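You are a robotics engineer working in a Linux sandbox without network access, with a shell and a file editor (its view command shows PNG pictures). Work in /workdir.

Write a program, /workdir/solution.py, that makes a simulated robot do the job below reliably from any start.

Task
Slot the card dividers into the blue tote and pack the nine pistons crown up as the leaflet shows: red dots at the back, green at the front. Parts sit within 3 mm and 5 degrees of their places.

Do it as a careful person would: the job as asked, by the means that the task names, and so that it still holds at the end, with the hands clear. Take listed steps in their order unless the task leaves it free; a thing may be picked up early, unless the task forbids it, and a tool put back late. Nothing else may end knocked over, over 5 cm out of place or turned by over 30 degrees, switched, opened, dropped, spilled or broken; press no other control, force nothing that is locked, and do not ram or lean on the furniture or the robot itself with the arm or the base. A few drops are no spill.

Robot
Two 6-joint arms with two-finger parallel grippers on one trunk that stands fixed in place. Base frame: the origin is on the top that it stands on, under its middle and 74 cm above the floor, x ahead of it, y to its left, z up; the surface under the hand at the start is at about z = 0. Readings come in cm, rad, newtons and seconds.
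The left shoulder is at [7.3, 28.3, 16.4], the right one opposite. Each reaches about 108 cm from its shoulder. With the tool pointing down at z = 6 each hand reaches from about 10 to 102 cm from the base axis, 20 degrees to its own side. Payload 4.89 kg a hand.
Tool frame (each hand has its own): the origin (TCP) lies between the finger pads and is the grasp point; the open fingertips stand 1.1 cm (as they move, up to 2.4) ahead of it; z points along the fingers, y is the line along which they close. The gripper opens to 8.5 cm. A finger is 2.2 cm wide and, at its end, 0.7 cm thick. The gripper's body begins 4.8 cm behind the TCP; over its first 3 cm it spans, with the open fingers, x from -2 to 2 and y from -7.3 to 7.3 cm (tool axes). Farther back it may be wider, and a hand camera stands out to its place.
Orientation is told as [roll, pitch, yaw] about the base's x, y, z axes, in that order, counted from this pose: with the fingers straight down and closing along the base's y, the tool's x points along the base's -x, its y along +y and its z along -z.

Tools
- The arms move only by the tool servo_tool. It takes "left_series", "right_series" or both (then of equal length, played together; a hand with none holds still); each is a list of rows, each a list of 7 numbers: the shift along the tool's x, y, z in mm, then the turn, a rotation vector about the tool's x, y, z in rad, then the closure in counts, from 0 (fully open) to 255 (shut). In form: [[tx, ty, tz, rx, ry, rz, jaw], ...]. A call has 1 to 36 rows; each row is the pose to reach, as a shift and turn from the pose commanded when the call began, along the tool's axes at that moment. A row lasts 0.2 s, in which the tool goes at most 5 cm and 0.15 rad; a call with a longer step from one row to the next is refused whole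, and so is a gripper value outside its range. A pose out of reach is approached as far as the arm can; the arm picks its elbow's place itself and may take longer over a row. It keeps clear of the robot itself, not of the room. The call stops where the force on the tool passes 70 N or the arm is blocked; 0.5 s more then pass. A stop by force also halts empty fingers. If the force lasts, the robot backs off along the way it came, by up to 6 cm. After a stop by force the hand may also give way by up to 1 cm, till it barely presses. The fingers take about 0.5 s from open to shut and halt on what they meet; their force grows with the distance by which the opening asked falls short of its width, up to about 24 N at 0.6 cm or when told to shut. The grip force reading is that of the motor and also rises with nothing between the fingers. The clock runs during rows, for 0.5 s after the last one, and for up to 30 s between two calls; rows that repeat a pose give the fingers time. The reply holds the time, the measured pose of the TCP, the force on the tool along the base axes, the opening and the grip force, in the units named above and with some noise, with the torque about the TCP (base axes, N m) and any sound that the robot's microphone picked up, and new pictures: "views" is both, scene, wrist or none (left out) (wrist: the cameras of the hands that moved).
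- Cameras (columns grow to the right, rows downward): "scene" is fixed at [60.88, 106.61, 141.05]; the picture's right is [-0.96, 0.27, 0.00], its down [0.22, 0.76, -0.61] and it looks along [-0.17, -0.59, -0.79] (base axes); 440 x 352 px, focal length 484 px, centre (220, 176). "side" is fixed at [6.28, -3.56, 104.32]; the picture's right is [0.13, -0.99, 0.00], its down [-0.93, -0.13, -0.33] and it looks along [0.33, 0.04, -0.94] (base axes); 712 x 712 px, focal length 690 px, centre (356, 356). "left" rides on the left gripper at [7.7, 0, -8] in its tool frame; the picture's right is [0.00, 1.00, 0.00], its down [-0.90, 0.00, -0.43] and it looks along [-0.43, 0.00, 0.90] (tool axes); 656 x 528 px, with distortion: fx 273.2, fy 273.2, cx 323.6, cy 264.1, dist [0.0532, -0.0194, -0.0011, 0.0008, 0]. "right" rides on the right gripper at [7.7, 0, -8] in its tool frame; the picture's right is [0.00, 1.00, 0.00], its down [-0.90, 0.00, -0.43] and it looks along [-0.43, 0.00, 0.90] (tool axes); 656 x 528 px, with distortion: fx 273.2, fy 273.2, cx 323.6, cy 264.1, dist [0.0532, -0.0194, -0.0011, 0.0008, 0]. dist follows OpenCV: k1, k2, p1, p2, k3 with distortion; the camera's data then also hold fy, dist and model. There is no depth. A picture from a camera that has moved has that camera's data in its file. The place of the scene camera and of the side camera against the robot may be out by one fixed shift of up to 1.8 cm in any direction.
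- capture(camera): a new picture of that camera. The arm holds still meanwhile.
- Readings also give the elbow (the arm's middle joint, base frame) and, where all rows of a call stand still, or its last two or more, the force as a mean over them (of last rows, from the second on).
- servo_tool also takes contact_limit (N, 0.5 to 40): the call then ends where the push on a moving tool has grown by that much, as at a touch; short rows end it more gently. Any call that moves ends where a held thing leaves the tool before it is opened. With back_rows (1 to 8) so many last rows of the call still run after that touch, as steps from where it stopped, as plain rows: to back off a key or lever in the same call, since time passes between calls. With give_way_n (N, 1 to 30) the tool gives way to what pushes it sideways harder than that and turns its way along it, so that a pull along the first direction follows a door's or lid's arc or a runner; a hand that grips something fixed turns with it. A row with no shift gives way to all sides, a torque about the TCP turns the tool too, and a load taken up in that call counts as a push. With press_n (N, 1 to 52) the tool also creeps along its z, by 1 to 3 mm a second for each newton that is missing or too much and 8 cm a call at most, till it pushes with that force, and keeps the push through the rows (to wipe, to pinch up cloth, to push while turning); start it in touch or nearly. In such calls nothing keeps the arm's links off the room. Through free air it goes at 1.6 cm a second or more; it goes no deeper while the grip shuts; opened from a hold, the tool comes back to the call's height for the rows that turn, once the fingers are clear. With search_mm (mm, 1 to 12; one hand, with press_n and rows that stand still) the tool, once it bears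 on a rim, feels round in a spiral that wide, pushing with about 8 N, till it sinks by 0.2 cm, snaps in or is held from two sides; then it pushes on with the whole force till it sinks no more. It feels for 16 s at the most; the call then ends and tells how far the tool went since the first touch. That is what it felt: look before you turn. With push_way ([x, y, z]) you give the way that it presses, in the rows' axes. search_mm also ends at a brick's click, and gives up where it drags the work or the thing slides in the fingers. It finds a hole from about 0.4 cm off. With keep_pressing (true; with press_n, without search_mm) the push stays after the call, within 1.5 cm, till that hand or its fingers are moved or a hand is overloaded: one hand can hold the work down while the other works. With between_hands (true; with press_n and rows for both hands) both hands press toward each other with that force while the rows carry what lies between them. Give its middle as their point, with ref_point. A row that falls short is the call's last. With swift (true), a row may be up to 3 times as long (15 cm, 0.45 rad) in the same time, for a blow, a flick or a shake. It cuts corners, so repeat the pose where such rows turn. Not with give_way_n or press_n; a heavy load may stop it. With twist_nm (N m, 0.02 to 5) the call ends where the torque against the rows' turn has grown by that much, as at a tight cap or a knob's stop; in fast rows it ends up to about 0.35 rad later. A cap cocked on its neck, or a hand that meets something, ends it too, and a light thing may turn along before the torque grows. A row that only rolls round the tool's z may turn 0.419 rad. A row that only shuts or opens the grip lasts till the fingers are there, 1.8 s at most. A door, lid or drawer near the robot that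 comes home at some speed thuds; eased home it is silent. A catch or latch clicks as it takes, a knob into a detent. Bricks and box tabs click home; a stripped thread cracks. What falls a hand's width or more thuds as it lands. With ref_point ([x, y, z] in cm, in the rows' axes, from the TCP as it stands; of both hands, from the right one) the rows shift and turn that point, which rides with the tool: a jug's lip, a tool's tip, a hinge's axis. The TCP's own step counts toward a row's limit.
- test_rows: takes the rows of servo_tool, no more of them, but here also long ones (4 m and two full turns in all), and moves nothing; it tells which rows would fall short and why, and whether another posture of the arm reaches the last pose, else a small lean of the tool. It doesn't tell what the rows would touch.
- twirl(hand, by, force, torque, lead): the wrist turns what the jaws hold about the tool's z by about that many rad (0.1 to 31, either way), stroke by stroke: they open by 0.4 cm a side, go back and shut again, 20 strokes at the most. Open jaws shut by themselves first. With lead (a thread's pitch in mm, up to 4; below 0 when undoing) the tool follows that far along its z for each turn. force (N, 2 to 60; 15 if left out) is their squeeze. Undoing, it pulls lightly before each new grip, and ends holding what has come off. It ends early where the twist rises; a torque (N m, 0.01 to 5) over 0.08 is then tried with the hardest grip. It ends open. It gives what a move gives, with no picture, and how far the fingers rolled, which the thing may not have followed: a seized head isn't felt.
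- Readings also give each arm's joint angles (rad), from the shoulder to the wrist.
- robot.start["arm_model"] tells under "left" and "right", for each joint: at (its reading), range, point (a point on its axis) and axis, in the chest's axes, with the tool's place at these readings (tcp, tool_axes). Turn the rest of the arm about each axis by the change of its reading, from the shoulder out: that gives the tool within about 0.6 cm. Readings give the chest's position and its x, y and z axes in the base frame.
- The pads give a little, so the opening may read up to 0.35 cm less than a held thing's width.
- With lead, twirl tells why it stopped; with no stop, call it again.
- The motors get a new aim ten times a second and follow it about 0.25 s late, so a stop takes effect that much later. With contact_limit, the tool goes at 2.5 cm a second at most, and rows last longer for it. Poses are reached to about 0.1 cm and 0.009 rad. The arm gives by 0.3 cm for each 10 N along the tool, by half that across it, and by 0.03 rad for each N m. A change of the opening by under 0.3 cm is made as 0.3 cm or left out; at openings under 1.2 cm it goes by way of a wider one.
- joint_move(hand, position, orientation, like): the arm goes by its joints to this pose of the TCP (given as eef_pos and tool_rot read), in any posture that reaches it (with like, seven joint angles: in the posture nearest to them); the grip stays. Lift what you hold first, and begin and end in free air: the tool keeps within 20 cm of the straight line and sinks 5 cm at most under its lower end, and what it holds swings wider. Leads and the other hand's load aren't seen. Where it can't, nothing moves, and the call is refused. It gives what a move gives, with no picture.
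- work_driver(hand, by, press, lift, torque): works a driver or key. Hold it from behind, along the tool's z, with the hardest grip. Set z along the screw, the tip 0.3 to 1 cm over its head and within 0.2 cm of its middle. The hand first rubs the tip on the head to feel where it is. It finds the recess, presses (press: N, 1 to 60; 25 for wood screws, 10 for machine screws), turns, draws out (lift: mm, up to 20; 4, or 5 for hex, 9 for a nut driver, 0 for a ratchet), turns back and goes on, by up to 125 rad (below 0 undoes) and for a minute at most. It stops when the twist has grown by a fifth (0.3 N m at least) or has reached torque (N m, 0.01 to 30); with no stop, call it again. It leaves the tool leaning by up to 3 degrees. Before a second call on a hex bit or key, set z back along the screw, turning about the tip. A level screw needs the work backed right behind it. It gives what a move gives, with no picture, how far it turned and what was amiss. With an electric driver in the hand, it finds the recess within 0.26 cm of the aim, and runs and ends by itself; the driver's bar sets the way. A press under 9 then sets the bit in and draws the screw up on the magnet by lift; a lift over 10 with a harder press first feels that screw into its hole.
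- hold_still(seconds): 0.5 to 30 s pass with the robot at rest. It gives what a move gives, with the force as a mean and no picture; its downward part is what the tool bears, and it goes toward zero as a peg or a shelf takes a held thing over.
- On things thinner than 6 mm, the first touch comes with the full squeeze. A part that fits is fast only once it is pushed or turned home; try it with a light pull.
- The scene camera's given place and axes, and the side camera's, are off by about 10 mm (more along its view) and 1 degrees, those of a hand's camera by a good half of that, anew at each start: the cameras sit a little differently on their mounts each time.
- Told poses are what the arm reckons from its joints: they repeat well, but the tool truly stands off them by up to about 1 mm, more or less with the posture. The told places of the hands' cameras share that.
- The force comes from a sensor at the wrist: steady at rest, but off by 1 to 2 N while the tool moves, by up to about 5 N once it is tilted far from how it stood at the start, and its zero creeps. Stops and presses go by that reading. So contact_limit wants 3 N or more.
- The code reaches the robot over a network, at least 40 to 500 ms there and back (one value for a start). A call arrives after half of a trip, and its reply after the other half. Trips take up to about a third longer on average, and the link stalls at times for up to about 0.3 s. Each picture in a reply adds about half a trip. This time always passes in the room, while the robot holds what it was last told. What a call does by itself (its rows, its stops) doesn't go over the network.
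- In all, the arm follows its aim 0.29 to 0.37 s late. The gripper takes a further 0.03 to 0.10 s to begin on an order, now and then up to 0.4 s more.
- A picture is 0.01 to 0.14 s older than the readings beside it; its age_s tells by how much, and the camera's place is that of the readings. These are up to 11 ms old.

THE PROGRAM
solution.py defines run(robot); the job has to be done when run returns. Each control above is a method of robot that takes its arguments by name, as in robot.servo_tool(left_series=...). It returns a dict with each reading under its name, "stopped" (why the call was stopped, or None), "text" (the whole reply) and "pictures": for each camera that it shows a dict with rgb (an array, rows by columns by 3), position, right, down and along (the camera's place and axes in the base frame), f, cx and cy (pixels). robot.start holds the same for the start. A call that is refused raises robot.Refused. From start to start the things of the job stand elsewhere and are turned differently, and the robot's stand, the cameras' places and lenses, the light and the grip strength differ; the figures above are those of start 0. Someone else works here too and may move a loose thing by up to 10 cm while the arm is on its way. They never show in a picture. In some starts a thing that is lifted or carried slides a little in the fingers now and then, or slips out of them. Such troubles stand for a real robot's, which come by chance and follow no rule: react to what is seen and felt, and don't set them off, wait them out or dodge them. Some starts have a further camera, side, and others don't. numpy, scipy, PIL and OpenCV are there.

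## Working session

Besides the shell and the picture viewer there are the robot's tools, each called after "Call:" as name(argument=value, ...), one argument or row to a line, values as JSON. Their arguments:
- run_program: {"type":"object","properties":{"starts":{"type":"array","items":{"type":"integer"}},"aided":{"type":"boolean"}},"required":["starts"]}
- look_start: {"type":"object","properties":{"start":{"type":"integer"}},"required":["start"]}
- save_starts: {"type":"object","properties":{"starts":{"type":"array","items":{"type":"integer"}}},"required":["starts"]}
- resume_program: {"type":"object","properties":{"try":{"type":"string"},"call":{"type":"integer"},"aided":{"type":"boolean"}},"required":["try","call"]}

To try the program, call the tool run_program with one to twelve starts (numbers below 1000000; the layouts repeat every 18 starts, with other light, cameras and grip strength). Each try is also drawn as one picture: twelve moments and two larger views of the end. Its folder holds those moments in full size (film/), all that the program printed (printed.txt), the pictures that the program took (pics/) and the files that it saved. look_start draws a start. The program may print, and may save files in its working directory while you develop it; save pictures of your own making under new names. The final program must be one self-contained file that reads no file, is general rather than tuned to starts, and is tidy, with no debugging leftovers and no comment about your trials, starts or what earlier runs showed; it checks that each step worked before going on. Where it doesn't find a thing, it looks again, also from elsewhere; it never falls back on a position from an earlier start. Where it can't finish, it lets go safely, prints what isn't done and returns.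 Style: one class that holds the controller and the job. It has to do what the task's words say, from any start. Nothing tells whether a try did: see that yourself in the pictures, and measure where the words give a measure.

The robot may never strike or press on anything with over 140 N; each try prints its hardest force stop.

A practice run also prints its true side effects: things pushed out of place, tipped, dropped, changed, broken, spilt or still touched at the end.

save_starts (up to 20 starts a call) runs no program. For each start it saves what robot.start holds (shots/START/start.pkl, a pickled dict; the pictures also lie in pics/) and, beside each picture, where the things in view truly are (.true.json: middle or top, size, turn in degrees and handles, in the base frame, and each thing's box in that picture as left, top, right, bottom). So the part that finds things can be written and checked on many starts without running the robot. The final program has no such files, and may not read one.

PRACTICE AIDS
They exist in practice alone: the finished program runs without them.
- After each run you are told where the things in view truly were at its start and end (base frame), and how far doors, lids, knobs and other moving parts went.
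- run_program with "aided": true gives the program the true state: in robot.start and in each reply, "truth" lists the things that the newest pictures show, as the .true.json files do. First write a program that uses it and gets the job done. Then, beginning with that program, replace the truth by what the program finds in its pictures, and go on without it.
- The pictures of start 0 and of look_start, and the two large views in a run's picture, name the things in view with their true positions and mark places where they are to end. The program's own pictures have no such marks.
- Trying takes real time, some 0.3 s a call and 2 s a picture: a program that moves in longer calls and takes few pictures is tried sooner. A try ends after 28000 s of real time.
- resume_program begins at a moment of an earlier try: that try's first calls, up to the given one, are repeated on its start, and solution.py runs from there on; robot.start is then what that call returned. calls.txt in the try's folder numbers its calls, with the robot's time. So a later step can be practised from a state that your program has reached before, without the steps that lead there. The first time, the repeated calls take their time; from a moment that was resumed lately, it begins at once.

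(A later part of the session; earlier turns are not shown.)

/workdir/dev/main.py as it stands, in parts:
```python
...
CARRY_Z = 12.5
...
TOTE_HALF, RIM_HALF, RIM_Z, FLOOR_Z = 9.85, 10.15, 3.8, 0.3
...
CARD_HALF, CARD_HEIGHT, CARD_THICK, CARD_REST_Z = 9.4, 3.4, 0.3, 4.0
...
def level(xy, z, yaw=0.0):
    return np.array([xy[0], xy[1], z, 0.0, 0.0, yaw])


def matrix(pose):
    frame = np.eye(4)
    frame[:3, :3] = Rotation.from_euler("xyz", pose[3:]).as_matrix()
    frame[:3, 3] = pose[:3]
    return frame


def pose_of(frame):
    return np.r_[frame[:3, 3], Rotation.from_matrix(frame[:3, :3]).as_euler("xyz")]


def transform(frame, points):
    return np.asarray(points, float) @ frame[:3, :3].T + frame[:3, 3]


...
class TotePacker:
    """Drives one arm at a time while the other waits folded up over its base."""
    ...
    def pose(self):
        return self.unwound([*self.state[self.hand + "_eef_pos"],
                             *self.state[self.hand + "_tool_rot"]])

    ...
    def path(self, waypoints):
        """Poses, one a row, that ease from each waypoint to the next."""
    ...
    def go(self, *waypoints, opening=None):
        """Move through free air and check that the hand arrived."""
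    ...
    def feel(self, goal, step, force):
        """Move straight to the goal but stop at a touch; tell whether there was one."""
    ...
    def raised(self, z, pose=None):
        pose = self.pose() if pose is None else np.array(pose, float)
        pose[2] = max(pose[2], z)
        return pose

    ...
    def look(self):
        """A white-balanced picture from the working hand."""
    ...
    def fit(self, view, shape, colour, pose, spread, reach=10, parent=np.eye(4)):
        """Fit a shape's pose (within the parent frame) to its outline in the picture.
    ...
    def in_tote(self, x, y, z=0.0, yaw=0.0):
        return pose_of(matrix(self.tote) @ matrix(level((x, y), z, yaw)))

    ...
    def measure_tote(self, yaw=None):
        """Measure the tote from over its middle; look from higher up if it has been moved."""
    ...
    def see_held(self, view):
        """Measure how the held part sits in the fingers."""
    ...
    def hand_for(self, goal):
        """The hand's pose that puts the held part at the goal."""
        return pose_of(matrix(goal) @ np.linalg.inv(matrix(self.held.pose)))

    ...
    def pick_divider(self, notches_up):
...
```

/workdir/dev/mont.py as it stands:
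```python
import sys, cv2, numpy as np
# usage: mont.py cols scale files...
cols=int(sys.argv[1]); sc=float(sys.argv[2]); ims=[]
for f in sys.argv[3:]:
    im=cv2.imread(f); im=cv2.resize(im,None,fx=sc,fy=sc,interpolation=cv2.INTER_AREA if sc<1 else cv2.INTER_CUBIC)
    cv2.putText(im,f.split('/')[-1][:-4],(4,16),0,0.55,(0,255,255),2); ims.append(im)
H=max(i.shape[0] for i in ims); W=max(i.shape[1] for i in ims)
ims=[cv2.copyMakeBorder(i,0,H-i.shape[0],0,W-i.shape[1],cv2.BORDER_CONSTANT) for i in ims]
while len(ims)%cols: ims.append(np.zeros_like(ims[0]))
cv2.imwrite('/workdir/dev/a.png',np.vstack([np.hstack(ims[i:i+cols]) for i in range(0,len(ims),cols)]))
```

```bash
cd /workdir/runs/005_start0; ls pics film | tr '\n' ' '; python3 /workdir/dev/mont.py 2 1 $(ls pics/*_left.png | tail -2) $(ls film/*.png | tail -2)
```

```text
film: 00_0s.png 01_12s.png 02_17s.png 03_30s.png 04_35s.png 05_41s.png 06_51s.png 07_56s.png 08_62s.png 09_75s.png 10_81s.png 11_81s.png  pics: 000_left.json 000_left.png 000_right.json 000_right.png 000_scene.json 000_scene.png 000_side.json 000_side.png 007_left.json 007_left.png 011_left.json 011_left.png 015_left.json 015_left.png 019_left.json 019_left.png 023_left.json 023_left.png 027_left.json 027_left.png 030_left.json 030_left.png 034_left.json 034_left.png 036_left.json 036_left.png 037_left.json 037_left.png 041_left.json 041_left.png 044_left.json 044_left.png 046_left.json 046_left.png 050_left.json 050_left.png 054_left.json 054_left.png 
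```

View /workdir/dev/a.png

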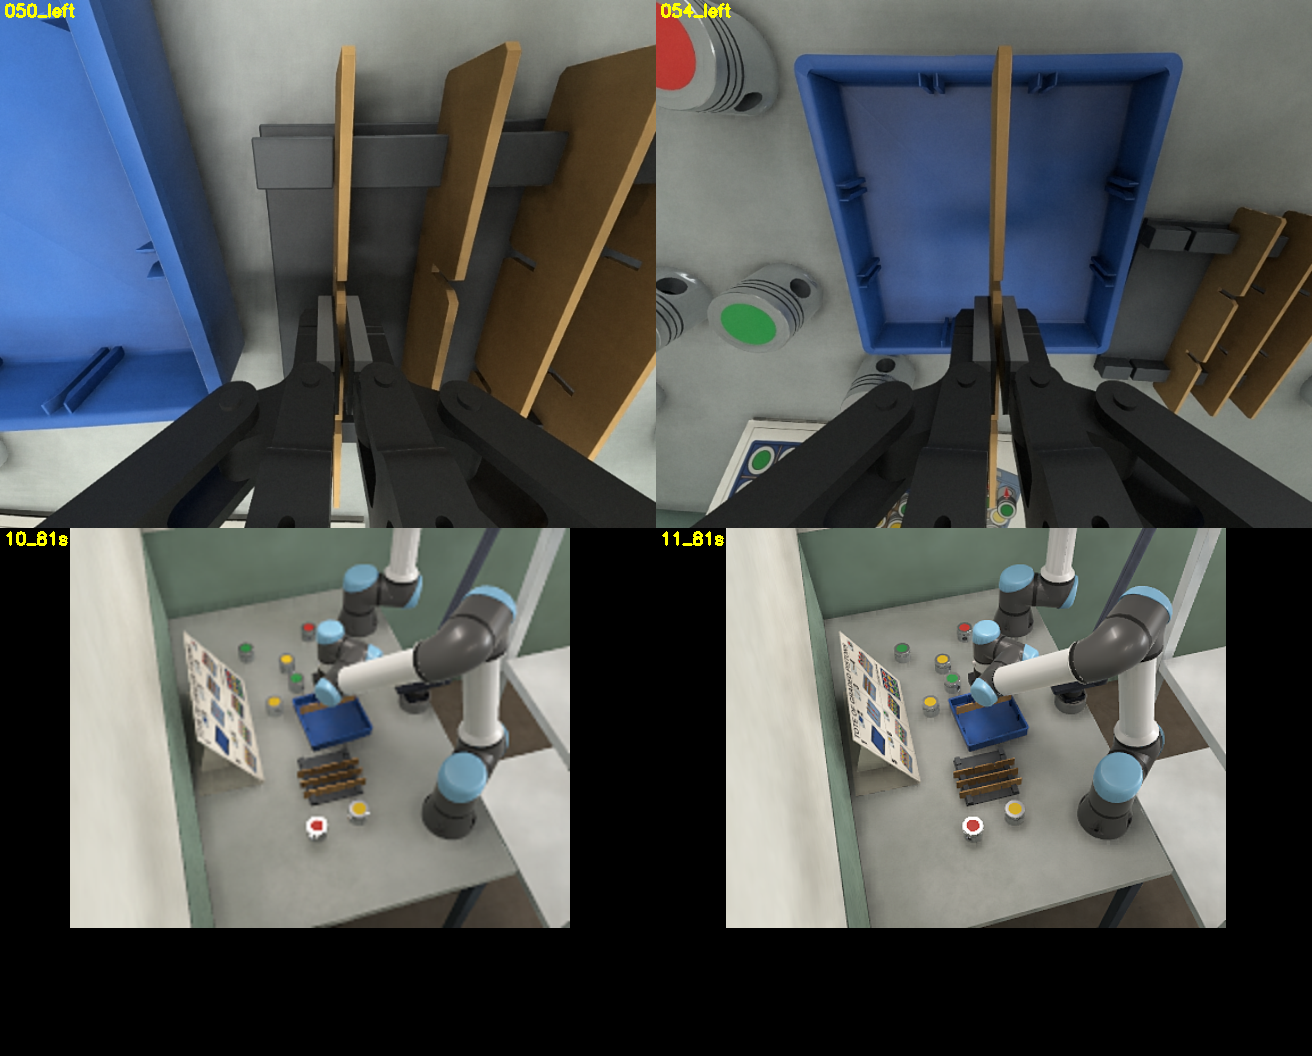

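```bash
cd /workdir; cat > dev/e3.py <<'EOF'
def _slot(self, lengthwise, offset):
    _take=self.take
    self.take=lambda part,shape,colour,width,spread:_take(part,shape,colour,width,[0.5,0.1,0,0,0,0.01])
    self.pick_divider(notches_up=lengthwise)
    for force in (5,14):
      for dx,dy in ((0,0),(-0.05,0),(0.05,0),(-0.1,0),(0.1,0),(-0.18,0),(0.18,0),(0,0.1),(0,-0.1),(0,0.2),(0,-0.2)):
        self.see_held(self.measure_tote(self.tote[5]))
        goal = self.in_tote(dx, offset+dy, FLOOR_Z + CARD_HEIGHT)
        seated=self.hand_for(goal)
        above = seated + [0, 0, RIM_Z - FLOOR_Z + 0.4, 0, 0, 0]
        self.go(self.raised(9, seated), above)
        touched = self.feel(seated - [0, 0, 0.3, 0, 0, 0], 0.15, force)
        bottom=pose_of(np.linalg.inv(matrix(self.tote))@matrix(self.pose())@matrix(self.held.pose)@matrix(level((0,0),-3.4)))
        print('SWEEP',force,dx,dy,touched,bottom,self.state['left_force'],self.state['left_torque'])
        self.go(self.raised(CARRY_Z))
    raise ValueError
TotePacker.slot_divider=_slot
EOF
cat dev/main.py dev/debug.py dev/e3.py > solution.py; python3 -c "import solution"
```

```text
(no output)
```

Call:
run_program(
  starts=[0],
  aided=true,
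)

```text
start 0: the program ran to its end; ended at 336 s after 151 calls; force stops 0; side effects: tote divider3 is still touched; picture: runs/006_start0/film.png
truly, at the start (base frame, cm): blue piston tote middle [28.2, -0.1, 1.9], turned -86.0 degrees; card divider middle [34.7, 25.9, 2.3], turned -90.0 degrees; card divider middle [34.7, 22.3, 2.3], turned -90.0 degrees; card divider middle [34.7, 18.7, 2.3], turned -90.0 degrees; card divider middle [34.7, 15.1, 2.3], turned -90.0 degrees; red-dot piston middle [19.1, -16.8, 2.4], turned -51.0 degrees; red-dot piston middle [43.2, 37.4, 2.4], turned -43.0 degrees; red-dot piston middle [25.4, -39.9, 2.4], turned -14.0 degrees; yellow-dot piston middle [36.7, -26.5, 2.4], turned 51.0 degrees; yellow-dot piston middle [44.9, -8.9, 2.4], turned 81.0 degrees; yellow-dot piston middle [30.6, 35.5, 2.4], turned -102.0 degrees; green-dot piston middle [35.6, -17.0, 2.4], turned -146.0 degrees; green-dot piston middle [49.1, -35.6, 2.4], turned -95.0 degrees; green-dot piston middle [20.3, -27.8, 2.4], turned 93.0 degrees; tote leaflet middle [62.8, -3.9, 13.3], turned -92.0 degrees; divider rest middle [34.7, 20.5, 1.0], turned -90.0 degrees
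truly, at the end (base frame, cm): blue piston tote middle [29.2, 0.2, 1.9], turned -84.0 degrees; card divider middle [34.7, 25.9, 2.3], turned -90.0 degrees; card divider middle [34.7, 22.3, 2.3], turned -90.0 degrees; card divider middle [34.7, 18.8, 2.3], turned -90.0 degrees; card divider middle [29.6, -3.2, 10.9], turned -84.0 degrees; red-dot piston middle [19.1, -16.8, 2.4], turned -51.0 degrees; red-dot piston middle [43.2, 37.4, 2.4], turned -43.0 degrees; red-dot piston middle [25.4, -39.9, 2.4], turned -14.0 degrees; yellow-dot piston middle [36.7, -26.5, 2.4], turned 51.0 degrees; yellow-dot piston middle [44.9, -8.9, 2.4], turned 81.0 degrees; yellow-dot piston middle [30.6, 35.5, 2.4], turned -102.0 degrees; green-dot piston middle [35.6, -17.0, 2.4], turned -146.0 degrees; green-dot piston middle [49.1, -35.6, 2.4], turned -95.0 degrees; green-dot piston middle [20.3, -27.8, 2.4], turned 93.0 degrees; divider rest middle [34.7, 20.5, 1.0], turned -90.0 degrees; tote leaflet middle [62.8, -3.9, 13.3], turned -92.0 degrees
 0.919  0.031 -0.302  0.007  0.002 -0.   ] 0.29 err [ 0.06  0.06 -0.25] card d 1
   [125] feel: False short [ 0.033  0.01   0.14   0.003 -0.01   0.001] [-1.3, -0.7, 2.9] [0.14, -0.35, 0.02]
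SWEEP 14 -0.18 0 False [-0.109 -3.181  0.149  0.003 -0.01   0.002] [-1.3, -0.7, 2.9] [0.14, -0.35, 0.02]
   [128] measure_tote: [29.284  0.122  0.103]
   [128] see_held: left card [ 0.935  0.084 -0.302  0.007  0.002 -0.002] 0.29 err [ 0.08  0.1  -0.31] card d 1
   [130] feel: True short [ 0.04  -0.048  1.809 -0.    -0.009  0.009] [-0.3, -0.4, 1.4] [0.04, -0.14, 0.0]
SWEEP 14 0.18 0 True [ 0.248 -3.244  1.818 -0.    -0.009  0.009] [-0.3, -0.4, 1.4] [0.04, -0.14, 0.0]
   [133] measure_tote: [29.479  0.052  0.113]
   [133] see_held: left card [ 1.332  0.052 -0.302  0.007  0.002  0.011] 0.29 err [ 0.46  0.12 -0.46] card d 8
   [135] feel: False short [-0.027  0.034 -0.03   0.003 -0.01   0.001] [-1.6, -0.7, 3.5] [0.09, -0.35, -0.02]
SWEEP 14 0 0.1 False [ 0.014 -3.052 -0.016  0.003 -0.01   0.001] [-1.6, -0.7, 3.5] [0.09, -0.35, -0.02]
   [138] measure_tote: [29.145  0.142  0.102]
   [138] see_held: left card [ 0.879  0.064 -0.302  0.007  0.002 -0.003] 0.29 err [-0.03  0.07 -0.39] card d 1
   [140] feel: False short [ 0.018  0.014 -0.011 -0.002 -0.    -0.002] [-0.8, -0.3, 1.0] [0.07, -0.05, 0.02]
SWEEP 14 0 -0.1 False [ 0.019 -3.297 -0.011 -0.002 -0.    -0.002] [-0.8, -0.3, 1.0] [0.07, -0.05, 0.02]
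   [143] measure_tote: [29.239  0.036  0.104]
   [143] see_held: left card [ 0.885  0.078 -0.302  0.007  0.002 -0.   ] 0.29 err [-0.02  0.06 -0.42] card d 0
   [145] feel: False short [ 0.023  0.005 -0.001  0.002  0.002  0.001] [-0.5, -0.6, 0.3] [0.1, -0.09, 0.01]
SWEEP 14 0 0.2 False [ 0.016 -2.989 -0.002  0.002  0.002  0.001] [-0.5, -0.6, 0.3] [0.1, -0.09, 0.01]
   [148] measure_tote: [29.3    0.217  0.104]
   [148] see_held: left card [ 0.881  0.057 -0.302  0.007  0.002 -0.001] 0.29 err [-0.    0.09 -0.43] card d 0
   [150] feel: True short [ 0.028 -0.049  3.239  0.002  0.004  0.001] [-0.3, -0.6, 1.7] [0.09, -0.01, 0.01]
SWEEP 14 0 -0.2 True [ 0.008 -3.444  3.236  0.002  0.004  0.001] [-0.3, -0.6, 1.7] [0.09, -0.01, 0.01]
Traceback (most recent call last):
  File "solution.py", line 763, in run
    try: TotePacker(spy).run()
         ~~~~~~~~~~~~~~~~~~~^^
  File "solution.py", line 712, in run
    self.slot_divider(lengthwise, offset)
    ~~~~~~~~~~~~~~~~~^^^^^^^^^^^^^^^^^^^^
  File "solution.py", line 782, in _slot
    raise ValueError
ValueError

real time 203 cpu 5 calls 151
```

```bash
cd /workdir; grep -E "SWEEP|measure_tote|see_held" runs/006_start0/printed.txt | cut -c1-150 | sed 's/^ *//' | awk '/SWEEP/{print a, b; print; next} /measure_tote/{a=$3 $4" "$5" "$6; next} {b=$5 $6" "$7}'
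```

```text
[28.24-0.071 0.076]  [0.958 0.019
SWEEP 5 0 0 True [ 0.06  -3.23   0.41  -0.001  0.    -0.004] [-0.3, -0.4, 0.5] [0.05, -0.09, 0.04]
[28.277-0.085 0.074]  [0.987 0.046
SWEEP 5 -0.05 0 True [-0.008 -3.15   0.41   0.002  0.     0.001] [-0.4, -0.3, 1.0] [0.04, -0.08, 0.02]
[28.254-0.036 0.072]  [0.971 0.032
SWEEP 5 0.05 0 True [ 0.033 -3.198  0.4    0.002  0.    -0.001] [-0.4, -0.4, 0.8] [0.08, -0.13, 0.01]
[28.269-0.042 0.072]  [0.986 0.033
SWEEP 5 -0.1 0 True [-0.139 -3.204  0.392 -0.002 -0.002 -0.002] [-0.1, -0.3, 1.1] [0.02, -0.08, 0.01]
[28.165-0.055 0.069]  [0.981 0.029
SWEEP 5 0.1 0 True [ 0.137 -3.217  2.27   0.002 -0.01   0.   ] [-0.4, -0.4, 0.6] [0.06, -0.08, 0.01]
[28.279-0.074 0.072]  [1.372 0.045
SWEEP 5 -0.18 0 True [-0.149 -3.209  2.478 -0.001  0.002  0.001] [-0.6, -0.2, 0.3] [0.04, -0.08, 0.01]
[28.286-0.083 0.071]  [1.013 0.024
SWEEP 5 0.18 0 True [ 0.149 -3.205  2.255 -0.002  0.005  0.001] [-0.4, -1.0, 0.8] [0.09, 0.06, -0.02]
[28.438-0.084 0.076]  [1.003 0.017
SWEEP 5 0 0.1 True [-0.008 -3.111  2.236 -0.     0.004 -0.001] [-0.5, -0.5, 1.3] [0.03, 0.03, -0.02]
[28.4310.009 0.08 ] [1.017 0.013
SWEEP 5 0 -0.1 True [ 0.016 -3.291  2.247  0.002  0.003  0.005] [-0.7, -0.4, 1.2] [0.0, -0.01, 0.0]
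[28.427-0.011 0.081]  [0.993 0.008
SWEEP 5 0 0.2 True [ 0.007 -3.056  2.26  -0.003 -0.     0.002] [-0.4, -0.7, 1.1] [0.09, 0.01, 0.0]
[28.4470.122 0.088]  [1.031 0.017
SWEEP 5 0 -0.2 True [-0.006 -3.332  2.234  0.003  0.006  0.004] [-0.5, 0.0, 0.7] [-0.02, 0.04, 0.02]
[28.4510.028 0.082]  [1.01 0.025
SWEEP 14 0 0 True [-0.019 -3.209  2.194 -0.003  0.006  0.001] [-0.6, -0.6, 1.4] [0.04, 0.12, -0.02]
[28.4570.048 0.083]  [1.008 0.048
SWEEP 14 -0.05 0 True [-0.014 -3.254  2.165 -0.     0.005  0.001] [-0.8, -0.7, 1.5] [0.04, -0.08, 0.0]
[28.4730.036 0.082]  [0.749 0.034
SWEEP 14 0.05 0 True [ 0.041 -3.203  2.142 -0.002  0.01  -0.   ] [-0.3, -0.9, 1.8] [0.1, 0.01, 0.02]
[28.80.027 0.09 ] [0.714 0.017
SWEEP 14 -0.1 0 True [-0.079 -3.25   2.154 -0.002  0.007 -0.001] [-0.5, -0.7, 1.7] [0.07, -0.03, 0.01]
[29.0540.011 0.096]  [0.73 0.013
SWEEP 14 0.1 0 False [ 0.11  -3.218  0.111  0.002  0.012 -0.   ] [-0.7, 0.3, 5.1] [0.09, 0.11, -0.04]
[29.3550.094 0.101]  [0.919 0.031
SWEEP 14 -0.18 0 False [-0.109 -3.181  0.149  0.003 -0.01   0.002] [-1.3, -0.7, 2.9] [0.14, -0.35, 0.02]
[29.2840.122 0.103]  [0.935 0.084
SWEEP 14 0.18 0 True [ 0.248 -3.244  1.818 -0.    -0.009  0.009] [-0.3, -0.4, 1.4] [0.04, -0.14, 0.0]
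[29.4790.052 0.113]  [1.332 0.052
SWEEP 14 0 0.1 False [ 0.014 -3.052 -0.016  0.003 -0.01   0.001] [-1.6, -0.7, 3.5] [0.09, -0.35, -0.02]
[29.1450.142 0.102]  [0.879 0.064
SWEEP 14 0 -0.1 False [ 0.019 -3.297 -0.011 -0.002 -0.    -0.002] [-0.8, -0.3, 1.0] [0.07, -0.05, 0.02]
[29.2390.036 0.104]  [0.885 0.078
SWEEP 14 0 0.2 False [ 0.016 -2.989 -0.002  0.002  0.002  0.001] [-0.5, -0.6, 0.3] [0.1, -0.09, 0.01]
[29.30.217 0.104]  [0.881 0.057
SWEEP 14 0 -0.2 True [ 0.008 -3.444  3.236  0.002  0.004  0.001] [-0.3, -0.6, 1.7] [0.09, -0.01, 0.01]
```

```bash
cd /workdir; cat > dev/replay.py <<'EOF'
# offline helper: rebuild views of a run
import sys, glob, json, pickle, importlib.util, numpy as np, cv2
from types import SimpleNamespace as NS
np.set_printoptions(precision=3, suppress=True, linewidth=200)
spec=importlib.util.spec_from_file_location('main','/workdir/dev/main.py'); M=importlib.util.module_from_spec(spec); spec.loader.exec_module(M)
def load(run):
    log=pickle.load(open(run+'/log.pkl','rb')); files=sorted((f for f in glob.glob(run+'/pics/*.png') if not f.split('/')[-1].startswith('000')),key=lambda f:int(f.split('/')[-1].split('_')[0]))
    caps=[]; st=None
    for n,name,kw,r in log:
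        if name=='capture': caps.append(NS(n=n,hand=kw['camera'],r=r,st=st,file=files[len(caps)]))
        elif name!='test_rows': st=r
    mounts={}
    import re
    for l in open(run+'/printed.txt'):
        m=re.search(r'calibrate: (\w+) \[([^\]]*)\]',l)
        if m: mounts[m[1]]=np.array(m[2].split(),float)
    start=pickle.load(open('/workdir/shots/0/start.pkl','rb'))
    P=M.TotePacker(NS(start=start)); P.mounts=mounts
    def view(c):
        pic=dict(c.r['pictures'][c.hand]); pic['rgb']=cv2.imread(c.file)[:,:,::-1]
        P.robot.capture=lambda camera:{'pictures':{c.hand:pic}}; P.hand=c.hand; P.state=c.st
        return P.look()
    return P,caps,view
EOF
cat > dev/t5.py <<'EOF'
import sys; sys.path.insert(0,'dev')
from replay import *
P,caps,view=load('runs/006_start0')
for c in caps:
    if c.n<40: continue
    v=view(c); o=max((o for o in c.r['truth'] if 'card' in o['name']),key=lambda o:o['centre'][2])
    p0=np.array([1,0.03,-0.3,0,0,0])
    p,m,s=P.fit(v,M.CARD_SHAPE,'card',p0,[0.5,0.1,0.3,0.005,0.05,0.01],14,v.hand)
    C=M.transform(v.hand@M.matrix(p),[[0,0,-1.7]])[0]
    print(c.n,p,len(m),round(s,2),'deg',round(np.degrees(p[4]),1),'true',o['tilt'],C-o['centre'])
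EOF
python3 dev/t5.py
```

```text
40 [ 0.92   0.06  -0.382 -0.006 -0.013 -0.001] 105 0.67 deg -0.7 true 180 [  0.057 -10.703  -0.08 ]
43 [ 0.9    0.028 -0.398 -0.002 -0.013 -0.003] 103 0.66 deg -0.7 true 0 [ 0.057  0.047 -0.053]
48 [ 0.928  0.055 -0.399 -0.002 -0.013  0.001] 104 0.67 deg -0.8 true 0 [ 0.07   0.077 -0.086]
53 [ 0.908  0.042 -0.425 -0.001 -0.013 -0.003] 106 0.68 deg -0.7 true 0 [ 0.053  0.054 -0.091]
58 [ 0.918  0.045 -0.427 -0.003 -0.015 -0.003] 104 0.67 deg -0.9 true 0 [ 0.083  0.085 -0.114]
63 [ 0.931  0.034 -0.376 -0.    -0.011 -0.002] 105 0.67 deg -0.7 true 0 [ 0.032  0.046 -0.108]
68 [ 0.717  0.049 -0.465 -0.    -0.108  0.   ] 101 0.67 deg -6.2 true 7 [ 0.021  0.026 -0.292]
73 [ 1.226  0.039 -0.344 -0.002  0.133 -0.002] 99 0.63 deg 7.6 true 8 [ 0.062  0.025 -0.056]
78 [ 1.292  0.013 -0.229  0.004  0.15  -0.   ] 101 0.65 deg 8.6 true 8 [ 0.188  0.022 -0.013]
83 [ 1.305  0.01  -0.221  0.004  0.15   0.   ] 100 0.64 deg 8.6 true 8 [0.11  0.071 0.045]
88 [ 1.287  0.004 -0.202  0.004  0.151 -0.001] 101 0.65 deg 8.6 true 8 [0.182 0.03  0.095]
93 [ 1.25   0.024 -0.318 -0.001  0.134 -0.002] 103 0.66 deg 7.7 true 8 [ 0.103  0.054 -0.095]
98 [ 1.299  0.018 -0.203  0.005  0.151 -0.001] 101 0.65 deg 8.6 true 9 [0.154 0.054 0.089]
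103 [ 1.307  0.04  -0.179  0.005  0.155  0.001] 101 0.65 deg 8.9 true 8 [0.085 0.098 0.021]
108 [ 1.269  0.034 -0.266  0.002  0.146 -0.002] 103 0.66 deg 8.4 true 9 [ 0.115  0.039 -0.047]
113 [ 1.313  0.014 -0.227  0.004  0.159  0.   ] 101 0.65 deg 9.1 true 9 [0.183 0.058 0.036]
118 [ 1.458 -0.046  0.285  0.023  0.215  0.006] 103 0.66 deg 12.3 true 9 [0.171 0.035 0.515]
123 [ 0.913  0.01  -0.078 -0.    -0.021 -0.003] 103 0.66 deg -1.2 true 1 [ 0.101  0.027 -0.03 ]
128 [ 0.994  0.053 -0.013  0.001 -0.002 -0.002] 101 0.65 deg -0.1 true 1 [ 0.151  0.064 -0.017]
133 [ 0.619  0.041 -0.274 -0.003 -0.126 -0.001] 103 0.7 deg -7.2 true 8 [-0.029  0.046 -0.418]
138 [ 0.962  0.026  0.042 -0.002  0.001 -0.004] 100 0.64 deg 0.1 true 1 [ 0.061  0.032 -0.048]
143 [ 0.917  0.043  0.046 -0.002 -0.018 -0.002] 103 0.66 deg -1.0 true 0 [ 0.052  0.022 -0.072]
148 [ 0.919  0.02   0.067 -0.001 -0.018 -0.003] 103 0.66 deg -1.0 true 0 [ 0.073  0.049 -0.062]
```

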